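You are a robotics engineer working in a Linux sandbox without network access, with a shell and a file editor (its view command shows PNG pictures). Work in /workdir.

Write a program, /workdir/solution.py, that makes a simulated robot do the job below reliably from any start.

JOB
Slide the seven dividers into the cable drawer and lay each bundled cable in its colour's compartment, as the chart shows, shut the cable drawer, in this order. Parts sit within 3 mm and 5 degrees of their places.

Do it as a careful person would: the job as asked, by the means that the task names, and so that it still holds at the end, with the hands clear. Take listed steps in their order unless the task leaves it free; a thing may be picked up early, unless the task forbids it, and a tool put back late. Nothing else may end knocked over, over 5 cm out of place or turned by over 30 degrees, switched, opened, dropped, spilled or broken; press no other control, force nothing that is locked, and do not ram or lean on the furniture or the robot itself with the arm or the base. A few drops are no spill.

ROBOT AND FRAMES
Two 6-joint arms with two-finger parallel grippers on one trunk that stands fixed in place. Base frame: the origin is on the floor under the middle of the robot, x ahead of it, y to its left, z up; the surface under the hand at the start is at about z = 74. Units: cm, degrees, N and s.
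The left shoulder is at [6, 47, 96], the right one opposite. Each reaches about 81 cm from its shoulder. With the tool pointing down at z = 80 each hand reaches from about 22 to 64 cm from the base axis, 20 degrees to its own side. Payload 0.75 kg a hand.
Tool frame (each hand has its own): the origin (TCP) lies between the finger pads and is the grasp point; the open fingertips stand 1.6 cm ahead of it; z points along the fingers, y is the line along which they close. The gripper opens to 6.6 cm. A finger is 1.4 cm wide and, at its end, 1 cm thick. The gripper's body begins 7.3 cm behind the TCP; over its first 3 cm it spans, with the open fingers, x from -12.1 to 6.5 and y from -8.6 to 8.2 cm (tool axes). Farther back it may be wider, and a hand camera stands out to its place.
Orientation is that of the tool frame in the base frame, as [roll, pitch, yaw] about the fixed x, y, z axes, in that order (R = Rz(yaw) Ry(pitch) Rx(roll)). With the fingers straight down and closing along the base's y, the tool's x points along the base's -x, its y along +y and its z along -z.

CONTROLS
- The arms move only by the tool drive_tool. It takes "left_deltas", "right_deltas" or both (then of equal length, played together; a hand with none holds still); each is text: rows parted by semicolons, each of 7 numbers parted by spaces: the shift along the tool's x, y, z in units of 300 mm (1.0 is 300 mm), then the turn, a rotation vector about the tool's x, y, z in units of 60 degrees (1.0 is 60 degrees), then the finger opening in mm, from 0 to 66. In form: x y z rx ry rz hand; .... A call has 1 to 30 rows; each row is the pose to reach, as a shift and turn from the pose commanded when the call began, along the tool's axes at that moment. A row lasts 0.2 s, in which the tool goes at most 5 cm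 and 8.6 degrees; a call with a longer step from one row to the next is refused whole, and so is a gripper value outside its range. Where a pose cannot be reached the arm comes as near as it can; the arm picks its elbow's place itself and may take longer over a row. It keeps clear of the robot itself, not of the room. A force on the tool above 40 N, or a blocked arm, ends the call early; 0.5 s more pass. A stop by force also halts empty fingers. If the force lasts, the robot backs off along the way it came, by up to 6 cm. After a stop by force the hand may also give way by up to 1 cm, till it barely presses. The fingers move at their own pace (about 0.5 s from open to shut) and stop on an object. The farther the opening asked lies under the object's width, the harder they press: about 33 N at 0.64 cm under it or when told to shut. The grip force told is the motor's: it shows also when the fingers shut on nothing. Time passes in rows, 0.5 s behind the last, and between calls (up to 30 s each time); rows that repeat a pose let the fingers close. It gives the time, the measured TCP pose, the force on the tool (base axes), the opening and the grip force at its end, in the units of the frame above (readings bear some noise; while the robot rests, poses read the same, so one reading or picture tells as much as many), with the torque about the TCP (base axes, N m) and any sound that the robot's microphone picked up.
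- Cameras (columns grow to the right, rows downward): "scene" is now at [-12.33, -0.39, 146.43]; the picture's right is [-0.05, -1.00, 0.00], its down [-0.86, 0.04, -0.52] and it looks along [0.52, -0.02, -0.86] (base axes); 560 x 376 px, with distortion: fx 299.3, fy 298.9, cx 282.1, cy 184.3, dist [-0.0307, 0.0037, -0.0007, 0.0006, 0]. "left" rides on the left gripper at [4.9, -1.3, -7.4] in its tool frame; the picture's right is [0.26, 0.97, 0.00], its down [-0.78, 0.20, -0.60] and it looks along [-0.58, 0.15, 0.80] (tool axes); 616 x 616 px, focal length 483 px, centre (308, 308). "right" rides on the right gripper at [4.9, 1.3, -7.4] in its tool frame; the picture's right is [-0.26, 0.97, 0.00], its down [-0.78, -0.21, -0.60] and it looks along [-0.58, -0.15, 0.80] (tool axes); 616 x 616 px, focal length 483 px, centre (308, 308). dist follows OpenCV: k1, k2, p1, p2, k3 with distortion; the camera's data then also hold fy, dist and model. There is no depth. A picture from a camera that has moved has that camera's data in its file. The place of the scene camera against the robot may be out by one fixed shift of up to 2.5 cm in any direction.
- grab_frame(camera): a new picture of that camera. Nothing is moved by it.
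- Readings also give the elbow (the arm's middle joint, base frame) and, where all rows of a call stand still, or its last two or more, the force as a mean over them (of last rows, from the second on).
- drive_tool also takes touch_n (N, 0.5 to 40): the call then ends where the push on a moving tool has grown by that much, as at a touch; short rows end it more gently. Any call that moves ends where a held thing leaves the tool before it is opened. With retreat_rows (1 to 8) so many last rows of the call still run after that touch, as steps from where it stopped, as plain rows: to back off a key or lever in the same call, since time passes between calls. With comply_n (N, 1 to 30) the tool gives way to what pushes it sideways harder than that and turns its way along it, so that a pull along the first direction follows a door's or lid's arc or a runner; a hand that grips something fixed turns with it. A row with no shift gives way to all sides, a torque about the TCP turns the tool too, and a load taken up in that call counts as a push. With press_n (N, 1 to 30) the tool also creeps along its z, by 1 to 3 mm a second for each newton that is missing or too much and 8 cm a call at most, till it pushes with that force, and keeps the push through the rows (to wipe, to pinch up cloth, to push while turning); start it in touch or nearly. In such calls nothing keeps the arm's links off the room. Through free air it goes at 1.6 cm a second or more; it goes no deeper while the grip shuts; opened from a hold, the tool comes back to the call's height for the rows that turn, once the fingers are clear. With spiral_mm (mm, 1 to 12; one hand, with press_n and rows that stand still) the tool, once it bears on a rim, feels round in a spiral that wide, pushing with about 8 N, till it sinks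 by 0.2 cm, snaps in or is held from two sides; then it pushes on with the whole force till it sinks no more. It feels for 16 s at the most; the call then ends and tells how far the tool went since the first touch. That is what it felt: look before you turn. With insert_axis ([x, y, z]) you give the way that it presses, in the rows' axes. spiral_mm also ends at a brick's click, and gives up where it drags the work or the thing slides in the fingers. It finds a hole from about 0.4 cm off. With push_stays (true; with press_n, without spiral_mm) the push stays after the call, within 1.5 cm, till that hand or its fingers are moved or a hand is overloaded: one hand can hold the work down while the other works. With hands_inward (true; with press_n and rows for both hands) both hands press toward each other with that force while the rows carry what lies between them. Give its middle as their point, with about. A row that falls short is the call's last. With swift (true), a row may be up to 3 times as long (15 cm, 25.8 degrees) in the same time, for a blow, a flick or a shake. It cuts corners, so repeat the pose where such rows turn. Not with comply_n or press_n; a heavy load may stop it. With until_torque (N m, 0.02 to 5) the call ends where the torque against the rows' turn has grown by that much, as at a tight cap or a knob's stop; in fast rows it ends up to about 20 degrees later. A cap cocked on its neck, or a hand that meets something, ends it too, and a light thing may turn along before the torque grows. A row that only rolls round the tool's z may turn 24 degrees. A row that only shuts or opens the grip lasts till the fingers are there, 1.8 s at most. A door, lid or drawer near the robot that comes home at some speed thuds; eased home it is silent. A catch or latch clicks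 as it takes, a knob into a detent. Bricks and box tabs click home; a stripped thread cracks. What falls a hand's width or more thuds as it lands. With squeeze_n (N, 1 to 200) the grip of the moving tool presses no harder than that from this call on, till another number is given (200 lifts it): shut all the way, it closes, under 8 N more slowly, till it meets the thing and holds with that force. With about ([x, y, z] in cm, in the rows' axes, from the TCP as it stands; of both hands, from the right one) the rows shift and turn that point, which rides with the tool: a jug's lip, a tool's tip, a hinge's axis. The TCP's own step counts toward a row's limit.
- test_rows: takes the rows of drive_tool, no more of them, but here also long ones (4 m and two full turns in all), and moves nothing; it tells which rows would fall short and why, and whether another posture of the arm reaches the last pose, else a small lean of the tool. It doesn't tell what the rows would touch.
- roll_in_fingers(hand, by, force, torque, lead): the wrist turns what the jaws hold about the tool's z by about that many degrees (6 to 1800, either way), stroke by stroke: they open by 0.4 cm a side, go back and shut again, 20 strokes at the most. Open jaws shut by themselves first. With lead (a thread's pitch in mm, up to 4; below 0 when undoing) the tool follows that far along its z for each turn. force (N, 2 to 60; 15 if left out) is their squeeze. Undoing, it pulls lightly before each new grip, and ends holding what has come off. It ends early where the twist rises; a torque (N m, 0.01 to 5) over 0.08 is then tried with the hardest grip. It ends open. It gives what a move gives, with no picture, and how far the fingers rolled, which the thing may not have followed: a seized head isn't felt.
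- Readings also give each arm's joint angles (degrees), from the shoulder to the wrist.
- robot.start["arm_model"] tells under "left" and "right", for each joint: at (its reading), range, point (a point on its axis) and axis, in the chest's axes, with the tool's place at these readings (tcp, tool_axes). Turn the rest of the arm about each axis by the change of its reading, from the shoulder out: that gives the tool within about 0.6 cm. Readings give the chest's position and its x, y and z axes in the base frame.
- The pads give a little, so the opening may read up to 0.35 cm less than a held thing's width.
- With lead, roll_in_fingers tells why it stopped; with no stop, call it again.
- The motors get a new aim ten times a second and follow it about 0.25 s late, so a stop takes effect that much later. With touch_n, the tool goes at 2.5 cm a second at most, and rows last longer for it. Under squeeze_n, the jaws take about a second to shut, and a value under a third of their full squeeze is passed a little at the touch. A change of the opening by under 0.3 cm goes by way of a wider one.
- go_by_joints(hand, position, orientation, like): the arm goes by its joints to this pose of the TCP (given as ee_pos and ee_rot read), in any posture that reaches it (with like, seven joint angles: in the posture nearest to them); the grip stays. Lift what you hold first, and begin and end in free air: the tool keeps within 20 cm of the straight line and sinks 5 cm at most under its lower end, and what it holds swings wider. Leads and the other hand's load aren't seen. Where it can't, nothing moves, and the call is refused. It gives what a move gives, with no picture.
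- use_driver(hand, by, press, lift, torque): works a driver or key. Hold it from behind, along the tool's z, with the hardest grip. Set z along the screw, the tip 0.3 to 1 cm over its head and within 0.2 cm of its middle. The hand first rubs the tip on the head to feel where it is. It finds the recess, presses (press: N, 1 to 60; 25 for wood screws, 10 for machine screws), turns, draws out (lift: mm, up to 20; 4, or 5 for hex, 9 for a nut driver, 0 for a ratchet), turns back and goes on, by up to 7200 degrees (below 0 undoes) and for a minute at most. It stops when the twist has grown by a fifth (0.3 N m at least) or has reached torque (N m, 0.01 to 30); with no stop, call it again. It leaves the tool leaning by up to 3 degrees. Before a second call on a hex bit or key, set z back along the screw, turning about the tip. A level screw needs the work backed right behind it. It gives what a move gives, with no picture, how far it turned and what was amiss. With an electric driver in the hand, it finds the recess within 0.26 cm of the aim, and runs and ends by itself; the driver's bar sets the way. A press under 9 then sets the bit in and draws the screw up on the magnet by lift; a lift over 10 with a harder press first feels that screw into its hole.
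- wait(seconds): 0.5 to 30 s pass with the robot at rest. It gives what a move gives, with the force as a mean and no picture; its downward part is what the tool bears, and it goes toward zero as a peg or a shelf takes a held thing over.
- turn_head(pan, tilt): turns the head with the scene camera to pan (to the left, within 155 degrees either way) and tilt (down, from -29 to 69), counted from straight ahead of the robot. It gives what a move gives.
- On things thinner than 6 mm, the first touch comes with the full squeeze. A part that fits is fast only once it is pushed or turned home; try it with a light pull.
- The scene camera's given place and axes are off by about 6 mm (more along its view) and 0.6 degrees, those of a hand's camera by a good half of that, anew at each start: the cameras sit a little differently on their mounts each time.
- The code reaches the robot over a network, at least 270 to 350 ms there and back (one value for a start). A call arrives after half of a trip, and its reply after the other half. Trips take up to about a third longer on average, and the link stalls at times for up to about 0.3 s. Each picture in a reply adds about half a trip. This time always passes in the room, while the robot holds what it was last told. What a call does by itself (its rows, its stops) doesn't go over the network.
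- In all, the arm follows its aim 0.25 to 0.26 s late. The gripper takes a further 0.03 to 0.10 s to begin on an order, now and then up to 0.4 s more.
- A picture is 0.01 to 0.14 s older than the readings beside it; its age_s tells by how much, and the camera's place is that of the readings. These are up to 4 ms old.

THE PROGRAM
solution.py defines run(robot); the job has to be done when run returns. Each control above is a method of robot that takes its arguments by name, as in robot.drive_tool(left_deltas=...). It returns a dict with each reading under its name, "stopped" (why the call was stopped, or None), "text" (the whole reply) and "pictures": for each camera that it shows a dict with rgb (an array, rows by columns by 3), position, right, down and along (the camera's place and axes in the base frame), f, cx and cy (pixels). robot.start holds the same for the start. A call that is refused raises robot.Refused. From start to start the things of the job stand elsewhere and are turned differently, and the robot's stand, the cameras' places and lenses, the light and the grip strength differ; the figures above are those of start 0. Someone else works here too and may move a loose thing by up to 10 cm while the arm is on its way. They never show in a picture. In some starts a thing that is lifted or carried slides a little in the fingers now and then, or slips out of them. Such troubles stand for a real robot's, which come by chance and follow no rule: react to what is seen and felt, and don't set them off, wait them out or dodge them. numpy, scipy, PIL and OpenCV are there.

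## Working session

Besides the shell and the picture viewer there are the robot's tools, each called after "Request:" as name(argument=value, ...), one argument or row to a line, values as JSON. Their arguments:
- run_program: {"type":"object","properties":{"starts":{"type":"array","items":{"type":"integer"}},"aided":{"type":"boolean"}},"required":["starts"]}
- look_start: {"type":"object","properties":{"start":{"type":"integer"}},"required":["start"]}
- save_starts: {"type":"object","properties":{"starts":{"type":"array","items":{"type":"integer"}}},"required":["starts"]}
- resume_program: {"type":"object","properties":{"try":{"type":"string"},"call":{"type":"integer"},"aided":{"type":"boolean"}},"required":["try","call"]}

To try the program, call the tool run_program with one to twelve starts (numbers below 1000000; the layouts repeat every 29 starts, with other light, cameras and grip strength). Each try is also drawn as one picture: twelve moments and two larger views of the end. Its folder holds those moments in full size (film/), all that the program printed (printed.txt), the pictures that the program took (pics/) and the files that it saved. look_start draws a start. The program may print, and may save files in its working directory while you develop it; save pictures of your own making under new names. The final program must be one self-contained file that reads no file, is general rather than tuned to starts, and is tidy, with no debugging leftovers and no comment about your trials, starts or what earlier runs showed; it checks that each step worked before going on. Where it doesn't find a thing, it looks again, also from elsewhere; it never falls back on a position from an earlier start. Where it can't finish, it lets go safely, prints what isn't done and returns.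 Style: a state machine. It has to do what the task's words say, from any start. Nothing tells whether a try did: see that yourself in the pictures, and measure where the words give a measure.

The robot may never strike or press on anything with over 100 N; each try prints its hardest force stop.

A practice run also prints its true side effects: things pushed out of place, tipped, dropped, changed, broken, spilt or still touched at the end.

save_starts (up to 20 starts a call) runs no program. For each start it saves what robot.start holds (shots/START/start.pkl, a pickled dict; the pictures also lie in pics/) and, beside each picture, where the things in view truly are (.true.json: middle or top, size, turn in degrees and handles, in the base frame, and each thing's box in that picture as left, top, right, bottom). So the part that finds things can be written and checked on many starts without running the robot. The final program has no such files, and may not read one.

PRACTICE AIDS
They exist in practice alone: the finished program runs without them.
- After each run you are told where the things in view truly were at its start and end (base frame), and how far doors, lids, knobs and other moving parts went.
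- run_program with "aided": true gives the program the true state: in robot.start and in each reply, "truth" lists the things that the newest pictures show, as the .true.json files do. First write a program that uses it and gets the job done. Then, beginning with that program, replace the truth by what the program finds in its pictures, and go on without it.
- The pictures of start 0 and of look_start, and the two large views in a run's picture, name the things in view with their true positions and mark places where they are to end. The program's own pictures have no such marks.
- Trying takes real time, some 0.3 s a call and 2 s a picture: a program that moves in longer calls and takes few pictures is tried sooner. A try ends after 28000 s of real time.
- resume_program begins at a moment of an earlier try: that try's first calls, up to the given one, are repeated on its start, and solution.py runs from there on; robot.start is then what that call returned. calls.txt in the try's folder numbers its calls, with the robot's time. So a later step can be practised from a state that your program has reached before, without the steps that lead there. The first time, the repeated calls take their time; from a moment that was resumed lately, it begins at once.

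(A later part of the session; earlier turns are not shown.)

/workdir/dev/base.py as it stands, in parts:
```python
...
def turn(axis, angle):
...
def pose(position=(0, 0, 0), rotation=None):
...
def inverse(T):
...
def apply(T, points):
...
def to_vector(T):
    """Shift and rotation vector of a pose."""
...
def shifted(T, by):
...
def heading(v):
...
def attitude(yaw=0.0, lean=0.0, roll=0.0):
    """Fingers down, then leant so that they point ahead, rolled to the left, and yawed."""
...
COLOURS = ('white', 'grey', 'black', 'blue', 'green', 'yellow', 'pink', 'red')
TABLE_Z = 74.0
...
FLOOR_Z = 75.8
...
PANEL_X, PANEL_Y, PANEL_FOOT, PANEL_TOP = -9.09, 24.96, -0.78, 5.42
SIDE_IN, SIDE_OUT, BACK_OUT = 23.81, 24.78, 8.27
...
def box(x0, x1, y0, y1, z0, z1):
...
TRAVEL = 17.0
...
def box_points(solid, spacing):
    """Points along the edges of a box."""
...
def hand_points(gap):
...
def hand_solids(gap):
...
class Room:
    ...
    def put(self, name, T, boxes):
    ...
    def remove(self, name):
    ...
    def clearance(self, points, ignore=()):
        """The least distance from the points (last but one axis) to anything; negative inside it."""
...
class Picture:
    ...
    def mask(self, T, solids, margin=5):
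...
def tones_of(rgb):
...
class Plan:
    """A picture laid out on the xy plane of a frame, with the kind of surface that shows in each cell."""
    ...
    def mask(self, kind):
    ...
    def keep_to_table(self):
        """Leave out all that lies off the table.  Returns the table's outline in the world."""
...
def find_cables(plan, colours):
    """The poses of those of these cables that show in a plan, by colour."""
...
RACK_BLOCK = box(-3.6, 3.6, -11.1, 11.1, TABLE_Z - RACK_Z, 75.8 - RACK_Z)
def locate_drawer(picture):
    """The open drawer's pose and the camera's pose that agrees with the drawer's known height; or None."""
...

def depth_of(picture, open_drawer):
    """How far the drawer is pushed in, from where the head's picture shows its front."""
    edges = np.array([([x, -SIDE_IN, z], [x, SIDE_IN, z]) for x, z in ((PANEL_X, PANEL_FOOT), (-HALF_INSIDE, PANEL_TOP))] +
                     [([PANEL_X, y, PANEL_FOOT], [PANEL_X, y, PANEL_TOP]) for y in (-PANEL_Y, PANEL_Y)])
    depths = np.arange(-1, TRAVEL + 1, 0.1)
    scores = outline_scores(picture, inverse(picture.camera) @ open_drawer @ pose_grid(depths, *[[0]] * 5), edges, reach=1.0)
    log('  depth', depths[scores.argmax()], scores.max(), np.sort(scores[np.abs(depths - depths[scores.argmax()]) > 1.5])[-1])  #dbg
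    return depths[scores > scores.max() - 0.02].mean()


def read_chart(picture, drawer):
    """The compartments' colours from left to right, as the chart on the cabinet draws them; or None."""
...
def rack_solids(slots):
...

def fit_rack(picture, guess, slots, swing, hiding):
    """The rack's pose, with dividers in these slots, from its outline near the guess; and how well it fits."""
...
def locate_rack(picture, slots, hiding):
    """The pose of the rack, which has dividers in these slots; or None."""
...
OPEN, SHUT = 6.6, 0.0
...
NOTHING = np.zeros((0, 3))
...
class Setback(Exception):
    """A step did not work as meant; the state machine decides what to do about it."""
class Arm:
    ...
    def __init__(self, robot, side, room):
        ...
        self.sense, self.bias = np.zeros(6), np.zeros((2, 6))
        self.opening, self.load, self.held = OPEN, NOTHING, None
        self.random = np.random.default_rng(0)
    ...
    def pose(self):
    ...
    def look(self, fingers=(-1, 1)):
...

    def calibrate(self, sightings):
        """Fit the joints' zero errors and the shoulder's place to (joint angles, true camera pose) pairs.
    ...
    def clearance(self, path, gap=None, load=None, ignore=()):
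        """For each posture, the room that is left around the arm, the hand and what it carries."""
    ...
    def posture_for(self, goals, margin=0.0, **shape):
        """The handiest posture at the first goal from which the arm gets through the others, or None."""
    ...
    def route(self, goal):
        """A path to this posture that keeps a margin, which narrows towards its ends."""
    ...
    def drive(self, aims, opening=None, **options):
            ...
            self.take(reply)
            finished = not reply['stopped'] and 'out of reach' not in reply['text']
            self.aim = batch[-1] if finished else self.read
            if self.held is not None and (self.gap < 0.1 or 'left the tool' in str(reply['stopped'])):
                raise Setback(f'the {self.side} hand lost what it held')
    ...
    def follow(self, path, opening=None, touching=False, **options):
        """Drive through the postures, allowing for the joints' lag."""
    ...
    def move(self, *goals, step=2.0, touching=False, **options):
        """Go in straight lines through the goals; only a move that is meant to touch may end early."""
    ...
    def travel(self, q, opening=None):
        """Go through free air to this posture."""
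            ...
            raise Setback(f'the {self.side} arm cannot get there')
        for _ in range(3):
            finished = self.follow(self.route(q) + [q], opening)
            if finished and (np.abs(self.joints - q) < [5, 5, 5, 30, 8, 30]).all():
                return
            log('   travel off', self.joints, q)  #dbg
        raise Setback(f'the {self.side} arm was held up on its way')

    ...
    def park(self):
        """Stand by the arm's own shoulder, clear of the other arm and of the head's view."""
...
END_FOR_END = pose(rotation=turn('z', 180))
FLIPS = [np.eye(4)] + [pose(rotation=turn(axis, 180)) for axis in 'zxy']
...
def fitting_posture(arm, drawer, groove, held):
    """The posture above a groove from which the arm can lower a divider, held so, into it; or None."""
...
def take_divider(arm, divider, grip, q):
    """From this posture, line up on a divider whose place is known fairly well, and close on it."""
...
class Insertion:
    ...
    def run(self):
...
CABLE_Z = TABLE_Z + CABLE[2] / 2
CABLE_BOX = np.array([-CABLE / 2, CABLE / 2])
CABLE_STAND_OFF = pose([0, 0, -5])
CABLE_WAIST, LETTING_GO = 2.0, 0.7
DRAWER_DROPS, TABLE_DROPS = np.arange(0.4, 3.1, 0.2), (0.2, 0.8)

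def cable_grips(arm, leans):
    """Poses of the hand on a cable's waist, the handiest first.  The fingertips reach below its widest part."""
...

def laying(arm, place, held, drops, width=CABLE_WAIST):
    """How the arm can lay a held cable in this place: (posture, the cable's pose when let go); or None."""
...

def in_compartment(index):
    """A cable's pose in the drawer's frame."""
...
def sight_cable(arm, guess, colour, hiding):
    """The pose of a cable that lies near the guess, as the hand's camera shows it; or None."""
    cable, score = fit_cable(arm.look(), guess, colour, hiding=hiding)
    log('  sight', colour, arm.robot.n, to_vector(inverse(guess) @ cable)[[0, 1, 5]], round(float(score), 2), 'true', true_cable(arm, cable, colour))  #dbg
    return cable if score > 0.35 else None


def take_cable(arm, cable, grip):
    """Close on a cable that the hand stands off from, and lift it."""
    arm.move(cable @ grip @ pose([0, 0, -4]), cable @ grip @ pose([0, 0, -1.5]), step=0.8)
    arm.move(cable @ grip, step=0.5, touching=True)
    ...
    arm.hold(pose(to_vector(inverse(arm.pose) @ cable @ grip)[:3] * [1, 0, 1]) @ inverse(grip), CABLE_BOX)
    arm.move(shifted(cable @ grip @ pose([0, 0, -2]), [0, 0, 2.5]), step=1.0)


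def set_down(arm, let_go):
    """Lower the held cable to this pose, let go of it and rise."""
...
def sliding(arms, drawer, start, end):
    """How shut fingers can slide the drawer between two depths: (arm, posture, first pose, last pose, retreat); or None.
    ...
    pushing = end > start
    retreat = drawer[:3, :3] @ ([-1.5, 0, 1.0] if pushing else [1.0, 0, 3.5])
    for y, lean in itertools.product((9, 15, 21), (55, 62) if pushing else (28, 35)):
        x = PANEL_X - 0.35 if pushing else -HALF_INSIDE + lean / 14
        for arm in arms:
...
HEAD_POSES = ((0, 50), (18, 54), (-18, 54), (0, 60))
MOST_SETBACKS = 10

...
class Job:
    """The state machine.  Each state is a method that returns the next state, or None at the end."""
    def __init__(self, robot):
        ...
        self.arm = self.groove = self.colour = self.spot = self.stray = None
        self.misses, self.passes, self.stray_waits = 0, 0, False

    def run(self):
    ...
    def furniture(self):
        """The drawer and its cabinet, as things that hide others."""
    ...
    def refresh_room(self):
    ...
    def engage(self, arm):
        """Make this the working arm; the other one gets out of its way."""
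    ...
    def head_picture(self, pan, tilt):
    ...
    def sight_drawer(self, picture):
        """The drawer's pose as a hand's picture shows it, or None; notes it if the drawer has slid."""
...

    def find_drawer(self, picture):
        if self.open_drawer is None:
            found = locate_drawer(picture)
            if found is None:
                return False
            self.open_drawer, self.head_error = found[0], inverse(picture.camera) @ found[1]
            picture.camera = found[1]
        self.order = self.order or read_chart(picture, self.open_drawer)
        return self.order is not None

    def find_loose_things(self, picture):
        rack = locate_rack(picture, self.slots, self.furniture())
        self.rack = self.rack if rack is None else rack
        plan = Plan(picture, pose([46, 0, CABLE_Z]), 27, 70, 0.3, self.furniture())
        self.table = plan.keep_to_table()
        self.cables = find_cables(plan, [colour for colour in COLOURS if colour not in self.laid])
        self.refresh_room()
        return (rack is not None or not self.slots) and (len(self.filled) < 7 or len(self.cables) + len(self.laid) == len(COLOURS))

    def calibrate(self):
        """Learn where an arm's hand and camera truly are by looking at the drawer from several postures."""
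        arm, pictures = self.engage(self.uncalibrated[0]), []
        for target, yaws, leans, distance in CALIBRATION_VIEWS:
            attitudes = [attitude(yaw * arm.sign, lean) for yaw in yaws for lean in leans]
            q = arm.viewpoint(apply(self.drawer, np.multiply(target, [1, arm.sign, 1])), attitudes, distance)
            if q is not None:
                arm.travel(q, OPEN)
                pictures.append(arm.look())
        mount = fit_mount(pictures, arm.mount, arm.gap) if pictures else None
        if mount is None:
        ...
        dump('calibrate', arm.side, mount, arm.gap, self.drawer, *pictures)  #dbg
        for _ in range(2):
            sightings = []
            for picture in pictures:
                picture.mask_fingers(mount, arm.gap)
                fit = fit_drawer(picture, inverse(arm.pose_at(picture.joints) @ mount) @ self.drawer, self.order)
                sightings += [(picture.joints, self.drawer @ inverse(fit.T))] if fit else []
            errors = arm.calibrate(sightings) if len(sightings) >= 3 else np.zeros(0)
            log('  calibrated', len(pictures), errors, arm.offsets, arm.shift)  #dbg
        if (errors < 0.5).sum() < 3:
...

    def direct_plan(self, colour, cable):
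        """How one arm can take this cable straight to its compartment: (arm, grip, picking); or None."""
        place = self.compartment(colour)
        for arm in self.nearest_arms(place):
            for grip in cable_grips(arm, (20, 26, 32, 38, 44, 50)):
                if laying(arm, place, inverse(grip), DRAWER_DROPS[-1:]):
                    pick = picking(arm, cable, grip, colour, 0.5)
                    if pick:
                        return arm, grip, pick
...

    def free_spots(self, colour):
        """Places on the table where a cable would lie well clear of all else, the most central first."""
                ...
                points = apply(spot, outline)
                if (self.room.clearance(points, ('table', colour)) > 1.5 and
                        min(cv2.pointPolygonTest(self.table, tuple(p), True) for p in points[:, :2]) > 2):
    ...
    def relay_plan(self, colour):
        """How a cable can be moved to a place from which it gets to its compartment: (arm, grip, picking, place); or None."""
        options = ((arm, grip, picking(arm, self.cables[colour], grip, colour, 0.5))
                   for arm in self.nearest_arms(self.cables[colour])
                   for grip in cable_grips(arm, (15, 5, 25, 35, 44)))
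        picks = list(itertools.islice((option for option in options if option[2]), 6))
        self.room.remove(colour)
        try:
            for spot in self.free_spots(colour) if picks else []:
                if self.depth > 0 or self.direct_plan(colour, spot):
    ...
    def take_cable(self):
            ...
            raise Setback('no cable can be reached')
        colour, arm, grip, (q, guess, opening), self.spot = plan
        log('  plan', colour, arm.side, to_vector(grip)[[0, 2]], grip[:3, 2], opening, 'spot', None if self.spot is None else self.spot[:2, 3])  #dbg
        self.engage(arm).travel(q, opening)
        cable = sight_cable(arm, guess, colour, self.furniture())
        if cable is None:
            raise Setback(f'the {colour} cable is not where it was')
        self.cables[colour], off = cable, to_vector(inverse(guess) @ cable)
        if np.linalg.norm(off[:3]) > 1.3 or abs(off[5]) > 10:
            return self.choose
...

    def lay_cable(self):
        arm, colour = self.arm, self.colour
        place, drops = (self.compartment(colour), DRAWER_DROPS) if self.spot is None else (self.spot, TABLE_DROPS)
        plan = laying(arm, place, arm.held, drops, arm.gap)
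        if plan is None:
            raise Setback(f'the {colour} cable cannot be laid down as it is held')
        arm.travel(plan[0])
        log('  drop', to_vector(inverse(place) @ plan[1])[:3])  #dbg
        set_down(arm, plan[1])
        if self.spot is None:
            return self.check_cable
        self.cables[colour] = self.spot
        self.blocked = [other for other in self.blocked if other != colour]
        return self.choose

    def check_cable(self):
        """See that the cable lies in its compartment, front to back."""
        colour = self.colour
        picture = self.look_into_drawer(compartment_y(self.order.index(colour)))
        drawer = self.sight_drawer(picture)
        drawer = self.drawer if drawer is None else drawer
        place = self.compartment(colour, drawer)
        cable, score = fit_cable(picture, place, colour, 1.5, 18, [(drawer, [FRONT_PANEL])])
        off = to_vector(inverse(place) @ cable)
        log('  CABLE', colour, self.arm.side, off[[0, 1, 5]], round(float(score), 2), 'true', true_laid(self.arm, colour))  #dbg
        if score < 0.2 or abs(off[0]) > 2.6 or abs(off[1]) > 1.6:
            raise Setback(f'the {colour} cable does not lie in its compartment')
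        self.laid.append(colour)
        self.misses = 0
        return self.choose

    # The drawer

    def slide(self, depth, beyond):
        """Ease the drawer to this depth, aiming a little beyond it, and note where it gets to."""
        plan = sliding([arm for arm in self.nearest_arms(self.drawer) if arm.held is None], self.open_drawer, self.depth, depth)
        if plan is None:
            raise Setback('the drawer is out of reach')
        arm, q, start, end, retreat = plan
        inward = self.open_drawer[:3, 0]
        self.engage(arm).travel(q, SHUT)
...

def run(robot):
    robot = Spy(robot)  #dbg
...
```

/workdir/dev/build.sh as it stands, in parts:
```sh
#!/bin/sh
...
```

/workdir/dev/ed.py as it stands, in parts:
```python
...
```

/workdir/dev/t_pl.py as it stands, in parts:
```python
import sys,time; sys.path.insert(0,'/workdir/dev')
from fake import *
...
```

```bash
cd /workdir; cat > /tmp/e1.py <<'EOF'
import sys; sys.path.insert(0,'/workdir/dev')
from ed import *
# travel stops at once on force
sub('g_arm',"self.opening, self.load, self.held = OPEN, NOTHING, None","self.opening, self.load, self.held, self.stopped = OPEN, NOTHING, None, None")
sub('g_arm',"""            finished = not reply['stopped'] and 'out of reach' not in reply['text']
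""","""            self.stopped = reply['stopped']
            finished = not self.stopped and 'out of reach' not in reply['text']
""")
sub('g_arm',"'left the tool' in str(reply['stopped'])","'left the tool' in str(self.stopped)")
sub('g_arm',"""        for _ in range(3):
            finished = self.follow(self.route(q) + [q], opening)
            if finished and (np.abs(self.joints - q) < [5, 5, 5, 30, 8, 30]).all():
                return
            log('   travel off', self.joints, q)  #dbg
""","""        for _ in range(2):
            finished = self.follow(self.route(q) + [q], opening)
            if finished and (np.abs(self.joints - q) < [5, 5, 5, 30, 8, 30]).all():
                return
            log('   travel off', self.joints, q)  #dbg
            if self.stopped:
                break
""")
block('i_cables','def cable_grips','def laying','''def cable_grip(arm, lean, roll):
    """A hand's pose on a cable's waist.  The fingertips reach below its widest part."""
    return pose([0, 0, -0.5 + lean / 300], attitude(0, lean, -arm.sign * roll))


def way_out(room, cable, name):
    """The shifts that lift a cable clear, if need be from under the drawer's handle; or None."""
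    outline, others = apply(cable, box_points(CABLE_BOX, 1.0)), (name, 'table')
    needed = min(0.6, room.clearance(outline, others) - 0.35)
    for back in range(0, 9, 2):
        way = np.array([[0, 0, 1.4], [-back, 0, 1.4], [-back - 1, 0, 4.4], [-back - 1, 0, 8]])
        swept = np.linspace(way[:-1], way[1:], 8).reshape(-1, 1, 3)
        if room.clearance(outline + swept, others).min() > needed:
            return way[:3]
    return None


def picking(arm, cable, grip, name):
    """How the arm can pick up a cable with this grip: (posture, the cable's pose as faced, opening, way out); or None."""
    way = way_out(arm.room, cable, name)
    for opening, faced in itertools.product(() if way is None else (4.8, 3.7), (cable, cable @ END_FOR_END)):
        hand = faced @ grip
        goals = [hand @ CABLE_STAND_OFF, hand, *(shifted(hand, shift) for shift in way)]
        q = arm.posture_for(goals, 0.5, gap=opening, load=NOTHING, ignore=(name, 'table'))
        if q is not None:
            return q, faced, opening, way
    return None


''')
sub('i_cables','''def in_compartment(index):''','''def laying_grips(arms, place):
    """The (arm, grip) pairs that lay a cable here most gently: with the least roll, from the least height."""
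    options = []
    for roll in (0, 6, 12):
        for arm, lean in itertools.product(arms, (20, 26, 32, 38, 44, 50)):
            grip = cable_grip(arm, lean, roll)
            if laying(arm, place, inverse(grip), DRAWER_DROPS[-1:]):
                drop = laying(arm, place, inverse(grip), DRAWER_DROPS)[1][2, 3] - place[2, 3]
                options.append((drop + roll / 8, arm, grip))
        least = min((option[0] for option in options), default=np.inf)
        if least < 2:
            break
    return [option[1:] for option in sorted(options, key=lambda option: option[0]) if option[0] < max(least + 0.5, 1.5)]


def in_compartment(index):''')
sub('i_cables','''def take_cable(arm, cable, grip):
    """Close on a cable that the hand stands off from, and lift it."""''','''def take_cable(arm, cable, grip):
    """Close on a cable that the hand stands off from."""''')
sub('i_cables','''    arm.move(shifted(cable @ grip @ pose([0, 0, -2]), [0, 0, 2.5]), step=1.0)
''','')
sub('i_cables',"x = PANEL_X - 0.35 if pushing","x = PANEL_X - 0.73 if pushing")

block('j_job','    def direct_plan','    def free_spots','''    def direct_plan(self, colour, cable):
        """How one arm can take this cable straight to its compartment: (arm, grip, picking); or None."""
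        if colour not in self.gentle_grips:
            self.gentle_grips[colour] = laying_grips(self.nearest_arms(self.compartment(colour)), self.compartment(colour))
        options = ((arm, grip, picking(arm, cable, grip, colour)) for arm, grip in self.gentle_grips[colour])
        return next((option for option in options if option[2]), None)

''')
sub('j_job','''        options = ((arm, grip, picking(arm, self.cables[colour], grip, colour, 0.5))
                   for arm in self.nearest_arms(self.cables[colour])
                   for grip in cable_grips(arm, (15, 5, 25, 35, 44)))
''','''        cable = self.cables[colour]
        grips = [(arm, cable_grip(arm, lean, roll)) for roll in (0, 6, 12, 16) for arm in self.nearest_arms(cable)
                 for lean in (15, 5, 25, 35, 44)]
        options = ((arm, grip, picking(arm, cable, grip, colour)) for arm, grip in grips)
''')
sub('j_job',"self.misses, self.passes, self.stray_waits = 0, 0, False","self.misses, self.passes, self.stray_waits, self.gentle_grips = 0, 0, False, {}")
sub('j_job',"colour, arm, grip, (q, guess, opening), self.spot = plan","colour, arm, grip, (q, guess, opening, way), self.spot = plan")
sub('j_job','''        take_cable(arm, cable, grip)
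''','''        take_cable(arm, cable, grip)
        arm.move(*(shifted(cable @ grip, shift) for shift in way), step=1.0)
''')
EOF
python3 /tmp/e1.py; sh dev/mk.sh; (python3 dev/t_pl.py 0 > /tmp/p0 & python3 dev/t_pl.py 1 > /tmp/p1; wait); sort -n /tmp/p0 /tmp/p1
```

```text
0 bla26:1.2 blu20:1.0 gre20:1.0 pin20:1.0 >gre gre20:1.0 >yel yel20:1.0 >red red20:1.0 push >whi pull whi20:1.0 shut 23
1 gre26:1.2 blu20:1.0 pin20:1.0 >whi whi20:1.0 >bla bla20:1.0 >yel yel20:1.0 >red red20:1.0 push >gre pull gre20:1.0 shut 21
2 bla26:1.2 blu20:1.0 yel20:1.0 >whi whi20:1.0 >gre gre20:1.0 >gre gre20:1.0 >pin pin20:1.0 >red red20:1.0 shut 16
3 whi20:1.0 bla20:1.0 blu20:1.0 gre32:1.4 >gre gre20:1.0 >yel yel44r:2.2 >pin pin26:1.2 >red red20:1.0 shut 16
4 blu26:1.2 gre26:1.2 pin20:1.0 >whi whi20:1.0 >bla bla44:2.0 >yel yel20:1.0 push >gre >red pull gre38:1.6 >red red20:1.0 shut 23
5 whi32:1.4 bla20:1.0 blu20:1.0 gre32:1.4 >gre gre20:1.0 >yel yel44r:2.2 >pin pin26:1.2 >red red20:1.0 shut 15
6 whi20:1.0 bla20:1.0 gre32:1.4 >gre gre20:1.0 >blu blu20:1.0 >yel yel44r:2.2 >pin pin26:1.2 push >red pull red20:1.0 shut 19
7 whi20:1.0 bla26:1.2 gre26:1.2 pin20:1.0 >gre gre20:1.0 >yel yel20:1.0 >red red20:1.0 push >blu pull blu20:1.0 shut 22
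8 whi20:1.0 bla26:1.2 blu20:1.0 gre32:1.4 >gre gre20:1.0 >yel yel20:1.0 >pin pin20:1.0 >red red20:1.0 shut 13
9 whi20:1.0 bla26:1.2 blu20:1.0 gre20:1.0 >gre gre20:1.0 >yel yel20:1.0 >red red20:1.0 push >pin pull pin20:1.0 shut 18
10 whi20:1.0 gre26:1.2 bla20:1.0 blu20:1.0 gre32:1.4 pin20:1.0 >yel yel20:1.0 >red red20:1.0 shut 12
11 whi20:1.0 gre20:1.0 bla20:1.0 blu20:1.0 gre20:1.0 yel26:1.2 >pin pin26:1.2 >red red20:1.0 shut 13
12 blu26:1.2 pin20:1.0 >whi whi20:1.0 >gre gre38:1.6 >bla bla44:2.0 >gre gre20:1.0 >yel yel20:1.0 >red red20:1.0 shut 14
13 whi20:1.0 blu26:1.2 gre20:1.0 pin20:1.0 >gre gre38:1.6 >bla bla44:2.0 >yel yel20:1.0 >red red20:1.0 shut 14
14 whi20:1.0 gre20:1.0 bla26:1.2 blu20:1.0 pin20:1.0 >gre gre20:1.0 >yel yel20:1.0 >red red20:1.0 shut 13
15 whi20:1.0 gre20:1.0 bla20:1.0 blu20:1.0 gre20:1.0 yel20:1.0 >pin pin26:1.2 >red red20:1.0 shut 13
16 whi20:1.0 gre20:1.0 bla32:1.4 blu20:1.0 gre32:1.4 yel32:1.4 >red red20:1.0 push >pin pull pin20:1.0 shut 16
17 whi26:1.2 bla26:1.2 blu20:1.0 yel20:1.0 pin20:1.0 >gre gre20:1.0 >gre gre20:1.0 >red red20:1.0 shut 13
18 whi20:1.0 bla26:1.2 blu20:1.0 gre20:1.0 red20:1.0 >gre gre20:1.0 >yel yel20:1.0 >pin pin20:1.0 shut 14
19 whi20:1.0 bla20:1.0 blu20:1.0 gre32:1.4 >gre gre20:1.0 >yel yel20:1.0 >pin pin20:1.0 >red red20:1.0 shut 15
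20 whi20:1.0 gre20:1.0 bla20:1.0 blu20:1.0 gre20:1.0 yel38:1.6 >pin pin20:1.0 >red red20:1.0 shut 16
21 bla26:1.2 blu20:1.0 pin20:1.0 >whi whi20:1.0 >gre gre20:1.0 >gre gre20:1.0 >yel yel20:1.0 >red red20:1.0 shut 17
22 whi20:1.0 bla26:1.2 blu20:1.0 pin20:1.0 red20:1.0 >gre gre20:1.0 >yel yel20:1.0 push >gre pull gre20:1.0 shut 23
23 whi20:1.0 gre26:1.2 bla20:1.0 blu20:1.0 gre32:1.4 >yel yel20:1.0 >red red20:1.0 push >pin pull pin20:1.0 shut 21
24 whi20:1.0 gre20:1.0 bla20:1.0 blu20:1.0 gre32:1.4 >yel yel44r:2.2 >red red20:1.0 push >pin pull pin26:1.2 shut 26
25 bla26:1.2 blu20:1.0 red32:1.4 >whi whi20:1.0 >gre gre20:1.0 >gre gre20:1.0 >yel yel20:1.0 >pin pin20:1.0 shut 20
26 whi32:1.4 gre20:1.0 bla20:1.0 blu20:1.0 >gre gre32:1.4 >yel yel20:1.0 >pin pin20:1.0 >red red20:1.0 shut 17
27 whi20:1.0 blu26:1.2 gre20:1.0 pin20:1.0 >gre gre38:1.6 >bla bla44:2.0 >yel yel20:1.0 >red red20:1.0 shut 18
28 whi26:1.2 bla26:1.2 blu20:1.0 pin20:1.0 red26:1.2 >gre gre20:1.0 >gre gre20:1.0 >yel yel20:1.0 shut 13
```

```bash
cd /workdir; cat > dev/t_blk.py <<'EOF'
import sys,time; sys.path.insert(0,'/workdir/dev')
from fake import *
for s,i in ((0,0),(1,1),(1,4),(4,1),(4,4),(4,7),(6,7),(7,3),(9,6),(16,6),(22,4),(22,1),(23,6),(24,6)):
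    j=fake_job(s); j.filled=list(range(7)); j.slots=[]; c=COLOURS[i]; j.cables={c:j.cables[c]}; j.refresh_room(); T=j.cables[c]
    w=way_out(j.room,T,c); L=inverse(j.drawer)@T
    print(s,c,L[:2,3],round(heading(L[:3,0])),'clear',j.room.clearance(apply(T,box_points(CABLE_BOX,1.0)),(c,'table')).round(2),None if w is None else w[1,0],j.relay_plan(c) is not None)
EOF
python3 dev/t_blk.py
```

```text
0 white [-11.4   4.2] 103 clear -0.3 0.0 False
1 grey [-21.1 -16.9] 179 clear 2.7 0.0 True
1 green [-11.5  11. ] -101 clear -0.04 -2.0 False
4 grey [-10.9 -14.2] 94 clear -0.04 0.0 False
4 green [-21.8  23.8] 44 clear 8.1 0.0 True
4 red [-10.7  19.1] 91 clear 0.02 0.0 False
6 red [-10.7  19.7] -88 clear -0.07 0.0 False
7 blue [-12.  -12.3] -107 clear -0.02 0.0 False
9 pink [-15.3   4.5] -71 clear 2.5 -2.0 False
16 pink [-11.6   2.2] -105 clear -0.26 0.0 False
22 green [-10.7  17.8] 88 clear -0.07 0.0 False
22 grey [-12.  -12.4] 113 clear -0.46 0.0 True
23 pink [-11.9   6.5] -71 clear -0.27 0.0 False
24 pink [-10.7 -13.5] -87 clear -0.15 0.0 False
```

```bash
cd /workdir; cat > /tmp/e2.py <<'EOF'
import sys; sys.path.insert(0,'/workdir/dev')
from ed import *
block('f_zz_scene','def depth_of','def read_chart','''def depth_of(picture, open_drawer):
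    """How far the drawer is pushed in, from where the pale table ends under its dark front."""
    plan = Plan(picture, open_drawer @ pose([PANEL_X + TRAVEL / 2, 0, PANEL_FOOT]), TRAVEL / 2 + 3, SIDE_IN, 0.1)
    dark = (plan.mask('case') | plan.mask('lining')).mean(0)
    rise = np.convolve(dark, np.repeat([1, -1], 15) / 15, 'valid')
    depth = plan.cells[0, 15 + rise.argmax(), 0] + TRAVEL / 2
    log('  depth', depth, rise.max())  #dbg
    return depth if rise.max() > 0.3 else None


''')
EOF
python3 /tmp/e2.py; sh dev/mk.sh; cat > dev/t_dp.py <<'EOF'
import sys,time; sys.path.insert(0,'/workdir/dev')
from viz import *
base.log=lambda *a: print(np.array(a[1:]),end=' ') if a[0]=='  depth' else 0
for r in sorted(glob.glob('/workdir/runs/02[0-3]_*')):
  r=r.split('/')[-1]; D=None; print(r,end=' ')
  if r[:3]=='023':
    F=[f for f in sorted(glob.glob(f'/workdir/runs/{r}/pics/*scene.png')) if '/000' not in f]; P=[load_pic(f) for f in F]
  else: P=[a[0] for t,a,k in replay(r,'scene')][:8]
  for i,p in enumerate(P):
    if D is None: D,c=locate_drawer(p); E=inverse(p.camera)@c; p.camera=c
    elif r[:3]=='023': p.camera=p.camera@E
    depth_of(p,D)
  print()
EOF
python3 dev/t_dp.py
```

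```text
020_start1 [0.3  0.73] 
020_start17 [0.1  0.73] 
020_start2 [0.4  0.85] 
020_start3 [0.5  0.83] 
020_start4 [0.3  0.71] 
020_start5 [0.2  0.75] 
020_start6 [0.6  0.77] 
020_start7 [0.4  0.77] 
021_start1 [0.4  0.76] [0.4  0.76] [0.4  0.76] [0.4  0.77] [0.4  0.76] [0.4  0.77] [0.4  0.77] [0.4  0.77] 
021_start17 [0.  0.8] [0.  0.8] [0.   0.81] [0.1  0.81] [0.   0.81] [0.   0.81] [0.   0.81] [0.1  0.82] 
021_start3 [0.3  0.82] 
021_start5 [0.2  0.78] [6.2  0.75] [6.4  0.75] [6.4  0.75] [6.5  0.77] [6.1  0.75] [6.4  0.75] [6.4  0.76] 
022_start3 
023_start3 [0.5  0.86] [0.4  0.47] [0.4  0.48] [14.2   0.38] [14.7   0.38] [15.2   0.39] [15.7   0.37] [16.2   0.36] [16.4   0.42] [16.4   0.49] [16.4   0.48] [16.4   0.48] [16.4   0.49] [16.4   0.92] 
```

```bash
cd /workdir; cat > /tmp/e3.py <<'EOF'
import sys; sys.path.insert(0,'/workdir/dev')
from ed import *
sub('f_zz_scene',"depth = plan.cells[0, 15 + rise.argmax(), 0] + TRAVEL / 2","depth = plan.cells[0, 15 + rise.argmax(), 0] + TRAVEL / 2 - 0.2")
sub('i_cables',"[-1.5, 0, 1.0] if pushing else [1.0, 0, 3.5]","[-2.0, 0, 1.0] if pushing else [2.0, 0, 3.5]")
block('j_job','    def find_drawer','    def calibrate','''    def find_drawer(self, picture):
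        if self.open_drawer is None:
            found = locate_drawer(picture)
            if found is None:
                return False
            self.open_drawer, self.head_error = found[0], inverse(picture.camera) @ found[1]
            picture.camera = found[1]
        depth = depth_of(picture, self.open_drawer)
        if depth is not None and abs(depth - self.depth) > 1.2:
            self.depth = depth if depth > 1.2 else 0.0
        self.order = self.order or read_chart(picture, self.open_drawer)
        return self.order is not None

    def find_loose_things(self, picture):
        rack = locate_rack(picture, self.slots, self.furniture())
        self.rack = self.rack if rack is None else rack
        hands = [(arm.pose, hand_solids(arm.gap)) for arm in self.arms]
        plan = Plan(picture, pose([46, 0, CABLE_Z]), 27, 68, 0.3, self.furniture() + hands)
        self.table = plan.keep_to_table()
        self.cables = find_cables(plan, self.loose_colours())
        self.refresh_room()
        return rack is not None or not self.slots if len(self.filled) < 7 else len(self.cables) == len(self.loose_colours())

    def loose_colours(self):
        """The colours of the cables that are neither laid nor in a hand."""
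        holding = len(self.filled) == 7 and any(arm.held is not None for arm in self.arms)
        return [colour for colour in COLOURS if colour not in self.laid and not (holding and colour == self.colour)]

''')
block('j_job','    def lay_cable','    def check_cable','''    def lay_cable(self):
        arm, colour = self.arm, self.colour
        place, drops = (self.compartment(colour), DRAWER_DROPS) if self.spot is None else (self.spot, TABLE_DROPS)
        plan = laying(arm, place, arm.held, drops, arm.gap)
        if plan is None:
            return self.put_aside
        q, let_go = plan
        self.engage(arm).travel(q)
        if self.spot is None:
            picture, believed = arm.look(), self.drawer
            picture.mask(arm.pose @ arm.held, [CABLE_BOX])
            drawer = self.sight_drawer(picture)
            if self.depth > 0:
                return self.choose
            let_go = let_go if drawer is None else drawer @ inverse(believed) @ let_go
        log('  drop', to_vector(inverse(place) @ let_go)[:3])  #dbg
        set_down(arm, let_go)
        if self.spot is None:
            return self.check_cable
        self.cables[colour] = self.spot
        self.blocked = [other for other in self.blocked if other != colour]
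        return self.choose

    def put_aside(self):
        self.put_down(self.arm)
        raise Setback(f'the {self.colour} cable could not be laid as it was held')

    def put_down(self, arm):
        """Set what this hand holds on a free part of the table, the way up that it is."""
        thing = inverse(arm.held)[:3, :3]
        for spot, flip in itertools.product(self.free_spots(), FLIPS):
            let_go = pose(spot[:3, 3], spot[:3, :3] @ flip[:3, :3])
            hand = let_go @ inverse(arm.held)
            hand[2, 3] += TABLE_Z + 0.3 - apply(hand, np.r_[arm.load, hand_points(arm.gap)])[:, 2].min()
            q = arm.posture_for([shifted(hand, [0, 0, 5]), hand]) if hand[2, 2] < -0.5 else None
            if q is not None:
                self.engage(arm).travel(q)
                return set_down(arm, hand @ arm.held)
        raise Setback('there is no room to put anything down')

''')
sub('j_job',"        thing = inverse(arm.held)[:3, :3]\n","")
sub('j_job',"def free_spots(self, colour):","def free_spots(self):")
sub('j_job',"self.room.clearance(points, ('table', colour)) > 1.5","self.room.clearance(points, ('table',)) > 1.5")
sub('j_job',"self.free_spots(colour)","self.free_spots()")
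block('j_job','    def slide(self','def run(robot)','''    def slide(self, depth):
        """Ease the drawer to this depth, feeling for the stop at either end, and note where it gets to."""
        plan = sliding([arm for arm in self.nearest_arms(self.drawer) if arm.held is None], self.open_drawer, self.depth, depth)
        if plan is None:
            raise Setback('the drawer is out of reach')
        arm, q, start, end, retreat = plan
        sense = np.sign(depth - self.depth)
        onward = sense * self.open_drawer[:3, 0]
        self.engage(arm).travel(q, SHUT)
        arm.move(start, step=1.0)
        if abs(depth - self.depth) > 2:
            arm.move(shifted(end, -2 * onward), step=0.8, touching=True)
        arm.move(shifted(end, -0.3 * onward), step=0.2, touching=True)
        for beyond in (0.1, 0.45, 0.8, 1.15) if depth in (0, TRAVEL) and not arm.stopped else ():
            before = arm.pose
            arm.move(shifted(end, beyond * onward), step=0.15, touching=True)
            log('  felt', beyond, (arm.pose - before)[:3, 3] @ onward, arm.force)  #dbg
            if (arm.pose - before)[:3, 3] @ onward < 0.18 or arm.stopped:
                break
        short = (end - arm.pose)[:3, 3] @ onward
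        log('  slid', depth, 'short', short, 'F', arm.force)  #dbg
        arm.move(shifted(arm.pose, retreat * [0.5, 0.5, 0]), shifted(arm.pose, retreat), step=1.0, touching=True)
        self.depth = depth if short < 0.7 else depth - sense * short
        self.refresh_room()

    def make_room(self):
        """Push the drawer part of the way in, to get at cables that lie against its front."""
        self.pushes += 1
        if self.pushes > 3:
            raise Setback('no cable can be reached')
        self.slide(8.0)
        self.blocked = list(self.cables)
        return self.choose

    def reopen(self):
        self.slide(0.0)
        self.sight_drawer(self.look_into_drawer(9 * self.arm.sign))
        if self.depth > 0:
            raise Setback('the drawer has not come fully open')
        return self.choose

    def shut(self):
        self.slide(TRAVEL)
        self.arm.park()
        seen = depth_of(self.head_picture(*HEAD_POSES[0]), self.open_drawer)
        if self.depth < TRAVEL or (seen is not None and seen < TRAVEL - 1.8):
            raise Setback('the drawer stops short of shut')
        self.is_shut = True
        return None

    # Trouble

    def recover(self):
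        """Get the hands free of whatever they are near, then look at everything again."""
        for arm in sorted(self.arms, key=lambda a: a is not self.arm):
            if arm.held is None or arm.gap < 0.1:
                arm.let_go(max(arm.gap, arm.opening, 1.5) if arm.gap < 1 else min(OPEN, arm.gap + LETTING_GO))
            if arm.pose[2, 3] < FLOOR_Z + 9:
                arm.rise(5)
        self.room.remove('hand')
        self.room.remove('given')
        return self.survey

    def give_up(self):
        """Lay down whatever is held and stand clear."""
        for arm in sorted(self.arms, key=lambda a: a is not self.arm):
            if arm.held is not None and arm.gap > 0.1:
                self.put_down(arm)
            arm.park()
        return None


''')
sub('j_job','''        cable = sight_cable(arm, guess, colour, self.furniture())
        if cable is None:
            raise Setback(f'the {colour} cable is not where it was')
        self.cables[colour], off = cable, to_vector(inverse(guess) @ cable)
''','''        cable = sight_cable(arm, guess, colour, self.furniture())
        self.cables[colour], off = cable, to_vector(inverse(guess) @ cable)
''')
sub('i_cables','''    """The pose of a cable that lies near the guess, as the hand's camera shows it; or None."""''','''    """The pose of a cable that lies near the guess, as the hand's camera shows it."""''')
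sub('i_cables','''    return cable if score > 0.35 else None
''','''    if score < 0.35 or np.linalg.norm((cable - guess)[:3, 3]) > 2.8:
        raise Setback(f'the {colour} cable is not where it was')
    return cable
''')
sub('j_job','MOST_SETBACKS = 10','MOST_SETBACKS = 16')
EOF
python3 /tmp/e3.py; sh dev/mk.sh; grep -n "STRAY\|glimpse\|SETBACK\|lost" runs/021_start17/log.txt | head -20; grep -l "lost what it held" runs/*/log.txt
```

```text
28:SETBACK lift_divider the right hand lost what it held 38
43:  glimpse [ 34.52 -40.06  75.5 ] -3.2673757e-09
44:  STRAY 52 [ 40.17 -31.61  77.54] [155.14   5.17 151.96] 0.015947506 true (array([ 39.9, -31.8,  76.6]), array([-0.34, -0.35, -0.94]), -116.0, 0, [74.6, 78.6])
45:  STRAY 59 [42.04 -5.32 79.86] [151.46 -39.5  151.74] 0.116039775 true (array([ 39.9, -31.8,  76.6]), array([ -2.28, -26.64,  -3.26]), -116.0, 0, [74.6, 78.6])
50:SETBACK take_stray the fingers missed the divider 63
65:  glimpse [ 34.51 -40.06  75.5 ] -3.2812724e-09
66:  STRAY 77 [ 37.45 -32.87  76.33] [159.77   5.89 120.14] 0.0022638768 true (array([ 39.9, -31.8,  76.6]), array([2.37, 0.9 , 0.27]), -116.0, 0, [74.6, 78.6])
67:  STRAY 84 [42.04 -5.89 81.  ] [147.   -37.78 142.68] 0.11559718 true (array([ 39.9, -31.8,  76.6]), array([ -2.28, -26.07,  -4.4 ]), -116.0, 0, [74.6, 78.6])
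72:SETBACK take_stray the fingers missed the divider 88
87:  glimpse [ 33.28 -42.02  75.5 ] -3.0578187e-07
88:  STRAY 102 [ 37.04 -31.98  75.89] [158.76   2.38 120.02] 0.0043663294 true (array([ 39.9, -31.8,  76.6]), array([2.79, 0.02, 0.71]), -116.0, 0, [74.6, 78.6])
89:  STRAY 109 [42.04 -5.85 81.  ] [147.87 -37.78 142.76] 0.11331567 true (array([ 39.9, -31.8,  76.6]), array([ -2.28, -26.11,  -4.4 ]), -116.0, 0, [74.6, 78.6])
94:SETBACK take_stray the fingers missed the divider 113
109:  glimpse [ 33.27 -42.05  75.5 ] -3.1646562e-07
110:  STRAY 127 [ 35.07 -27.87  75.94] [151.61  -3.41 122.44] 0.025222026 true (array([ 39.9, -31.8,  76.6]), array([ 4.75, -4.1 ,  0.66]), -116.0, 0, [74.6, 78.6])
111:  STRAY 134 [42.04 -5.87 80.95] [148.7  -37.98 142.74] 0.10454557 true (array([ 39.9, -31.8,  76.6]), array([ -2.28, -26.08,  -4.35]), -116.0, 0, [74.6, 78.6])
116:SETBACK take_stray the fingers missed the divider 138
131:  glimpse [ 34.52 -40.04  75.49] -4.2156563e-09
132:  STRAY 152 [ 36.21 -30.02  75.6 ] [152.87   0.04 118.8 ] 0.01941885 true (array([ 39.9, -31.8,  76.6]), array([ 3.61, -1.95,  1.  ]), -116.0, 0, [74.6, 78.6])
133:  STRAY 159 [42.04 -6.   80.48] [145.75 -36.86 143.4 ] 0.10866186 true (array([ 39.9, -31.8,  76.6]), array([ -2.28, -25.95,  -3.88]), -116.0, 0, [74.6, 78.6])
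runs/018_start3/log.txt
runs/019_start2/log.txt
runs/019_start5/log.txt
runs/021_start1/log.txt
runs/021_start17/log.txt
```

```bash
cd /workdir; python3 dev/t_v.py 3 0.75 021_start17:48,50,52
```

```text
(no output)
```

View /workdir/dev/v.png

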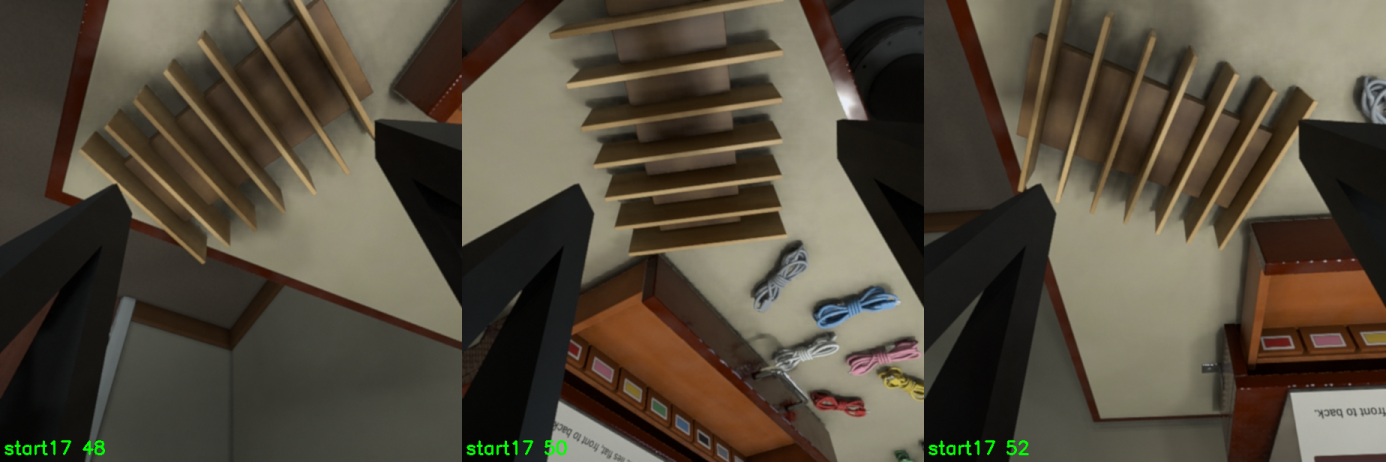

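```bash
cd /workdir; cat > dev/t_tone.py <<'EOF'
import sys,time; sys.path.insert(0,'/workdir/dev')
from viz import *
base.log=lambda *a:0
def cast(picture,known):
    v,u=np.mgrid[:616,:616]; rays=np.dstack([(np.dstack([u,v])-picture.centre)/picture.f,np.ones((616,616))])@picture.camera[:3,:3].T
    depth=np.full((616,616),1e3); lab=np.full((616,616),-1)
    for g,(T,solids) in enumerate(known):
        s=apply(inverse(T),picture.camera[:3,3]); r=rays@T[:3,:3]+1e-9
        for b in solids:
            a,c=(b[0]-s)/r,(b[1]-s)/r; e=np.minimum(a,c); t=e.max(2); hit=(t<np.maximum(a,c).min(2))&(t>0)&(t<depth)
            depth[hit]=t[hit]; lab[hit]=(2*g+(e.argmax(2)==2))[hit]
    return lab
for run in ('021_start1','021_start3','021_start5','021_start17','020_start2','020_start4','020_start6','020_start7','019_start3'):
  n=0
  for t,a,k in replay(run,'fit_rack'):
    p=a[0]
    if p.rgb.shape[0]!=616: continue
    n+=1
    if n not in (1,4): continue
    R,sc=fit_rack(*a); lab=cast(p,[(R,[RACK_BLOCK]),(R,rack_solids(a[2])[1:])]); tt=Plan(p,pose([*R[:2,3],74]),25,40,.5).table_tone; tn=tones_of(p.rgb)-tt
    print(run,n,tt,*[f'{nm} '+str(np.percentile(tn[m],[15,50,85],axis=0).T.round(2).tolist()).replace(',','').replace('0.','.') for nm,i in (('blk',1),('side',2),('top',3)) for m in [p.free&(cv2.erode((lab==i).astype(np.uint8),np.ones((5,5),np.uint8))>0)] if m.sum()>20])
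    if n==4: break
EOF
python3 dev/t_tone.py
```

```text
021_start1 1 [ 4.39  0.03 -0.16] blk [[-.08 .13 .25] [.22 .24 .25] [-.3 -.28 -.24]] side [[-.49 -.33 -.04] [.17 .21 .26] [-.37 -.28 -.21]] top [[-.58 -.29 -.06] [.21 .24 .27] [-.5 -.36 -.28]]
021_start1 4 [ 4.38  0.04 -0.17] blk [[-.08 .26 .45] [.2 .25 .28] [-.32 -.3 -.26]] side [[-.43 -.28 -.11] [.18 .21 .25] [-.34 -.28 -.24]] top [[.61 .76 .8] [.1 .11 .15] [-.21 -.14 -.13]]
021_start3 1 [ 4.58  0.09 -0.22] blk [[-.59 -.46 -.36] [.23 .25 .27] [-.35 -.33 -.3]] side [[-1.06 -.77 -.4] [.07 .12 .17] [-.29 -.21 -.13]] top [[-.04 .07 .12] [.11 .13 .15] [-.24 -.19 -.17]]
021_start3 4 [ 4.67  0.09 -0.22] blk [[-.81 -.41 -.22] [.22 .26 .29] [-.36 -.33 -.3]] side [[-.98 -.76 -.48] [.08 .12 .15] [-.24 -.2 -.15]] top [[-.02 .11 .21] [.06 .1 .12] [-.18 -.15 -.1]]
021_start5 1 [ 4.78  0.04 -0.17] blk [[-.38 -.27 -.19] [.24 .25 .27] [-.33 -.31 -.29]] side [[-.86 -.66 -.35] [.14 .17 .22] [-.34 -.26 -.21]] top [[.1 .25 .29] [.12 .14 .15] [-.26 -.21 -.2]]
021_start5 4 [ 4.41  0.01 -0.15] blk [[-.14 .24 .43] [.25 .29 .32] [-.37 -.35 -.32]] side [[-.3 -.13 .09] [.18 .2 .23] [-.33 -.27 -.24]] top [[.19 .39 .55] [.15 .18 .19] [-.28 -.24 -.2]]
021_start17 1 [ 4.34 -0.   -0.13] blk [[-.29 .06 .2] [.26 .27 .29] [-.35 -.33 -.3]] side [[-.41 -.22 .05] [.18 .22 .26] [-.37 -.3 -.24]] top [[-.09 .11 .37] [.17 .21 .24] [-.35 -.31 -.24]]
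021_start17 4 [ 4.96  0.03 -0.16] blk [[-1.17 -.8 -.53] [.16 .19 .24] [-.23 -.14 -.07]] side [[-1.37 -1.06 -.85] [.14 .18 .3] [-.49 -.26 -.2]] top [[-.26 -.16 .11] [.11 .13 .16] [-.22 -.19 -.15]]
020_start2 1 [ 5.12  0.01 -0.1 ] blk [[-.8 -.43 -.31] [.21 .23 .25] [-.32 -.3 -.27]] side [[-1.0 -.75 -.35] [.1 .14 .18] [-.31 -.25 -.19]] top [[-.77 -.53 -.16] [.14 .18 .23] [-.34 -.28 -.19]]
020_start4 1 [ 5.06  0.03 -0.18] blk [[-.52 -.4 -.29] [.22 .24 .25] [-.31 -.29 -.26]] side [[-1.01 -.78 -.42] [.11 .16 .21] [-.31 -.24 -.17]] top [[-.03 .1 .15] [.12 .13 .14] [-.21 -.18 -.16]]
020_start6 1 [ 5.23  0.05 -0.14] blk [[-.58 -.41 -.3] [.22 .23 .25] [-.32 -.3 -.26]] side [[-1.02 -.81 -.51] [.16 .2 .25] [-.36 -.29 -.23]] top [[-.01 .08 .14] [.09 .12 .15] [-.24 -.18 -.17]]
020_start6 4 [ 5.12  0.05 -0.15] blk [[-.7 -.32 -.14] [.2 .24 .28] [-.33 -.3 -.27]] side [[-.85 -.73 -.54] [.17 .2 .23] [-.33 -.28 -.23]] top [[-.04 .15 .2] [.1 .11 .15] [-.21 -.15 -.14]]
020_start7 1 [ 4.97  0.06 -0.25] blk [[-.55 -.41 -.31] [.23 .24 .26] [-.32 -.3 -.26]] side [[-.98 -.76 -.41] [.1 .14 .17] [-.3 -.24 -.18]] top [[-.02 .09 .12] [.12 .13 .15] [-.24 -.2 -.19]]
019_start3 1 [ 4.58  0.09 -0.22] blk [[-.92 -.5 -.38] [.21 .25 .27] [-.35 -.33 -.29]] side [[-1.03 -.75 -.35] [.07 .12 .16] [-.28 -.21 -.13]] top [[-1.19 -.97 -.72] [.2 .25 .3] [-.5 -.41 -.31]]
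```

```bash
cd /workdir; cat > dev/x_dropdata.py <<'EOF'
def choose(self):
    rnd=np.random.default_rng(int(abs(self.robot.start['left_ee_pos'][0]*1000)))
    for n in range(3):
        self.refresh_room(); self.take_divider(); self.lift_divider(); arm=self.arm
        if rnd.random()<.55:
            arm.move(shifted(arm.pose,[rnd.normal(0,1),rnd.normal(0,1.3),rnd.uniform(0,2)])@pose(rotation=turn('y',rnd.uniform(-8,8))@turn('x',rnd.uniform(-4,4))))
        else:
            q=next((q for g in range(7) for q in [fitting_posture(arm,self.drawer,g,arm.held)] if q is not None),None)
            path=arm.route(q); arm.follow(path[:max(2,int(len(path)*rnd.uniform(.15,.75)))])
        lost=arm.pose@arm.held; arm.let_go(2.0); arm.rise(5)
        self.room.put(f'stray{n}',pose([*lost[:2,3],TABLE_Z]),[box(-8,8,-8,8,0,7)])
        pics=self.look_down_on(np.r_[lost[:2,3],TABLE_Z+2])
        for a in self.arms: a.park()
        head=self.head_picture(*HEAD_POSES[0])
        dump('drop',pics,head,lost,self.rack,list(self.slots),self.drawer,to_true())
        log('DROP',lost[:3,3],len(pics),[(t['centre'],t['yaw'],t['tilt'],t['foot_top_z']) for t in things(self.robot.truth or [],'divider')])
        self.room.remove(f'stray{n}')
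        self.survey()
Job.choose=choose
MOST_SETBACKS=1
EOF
dev/build.sh dev/x_dropdata.py
```

```text
(no output)
```

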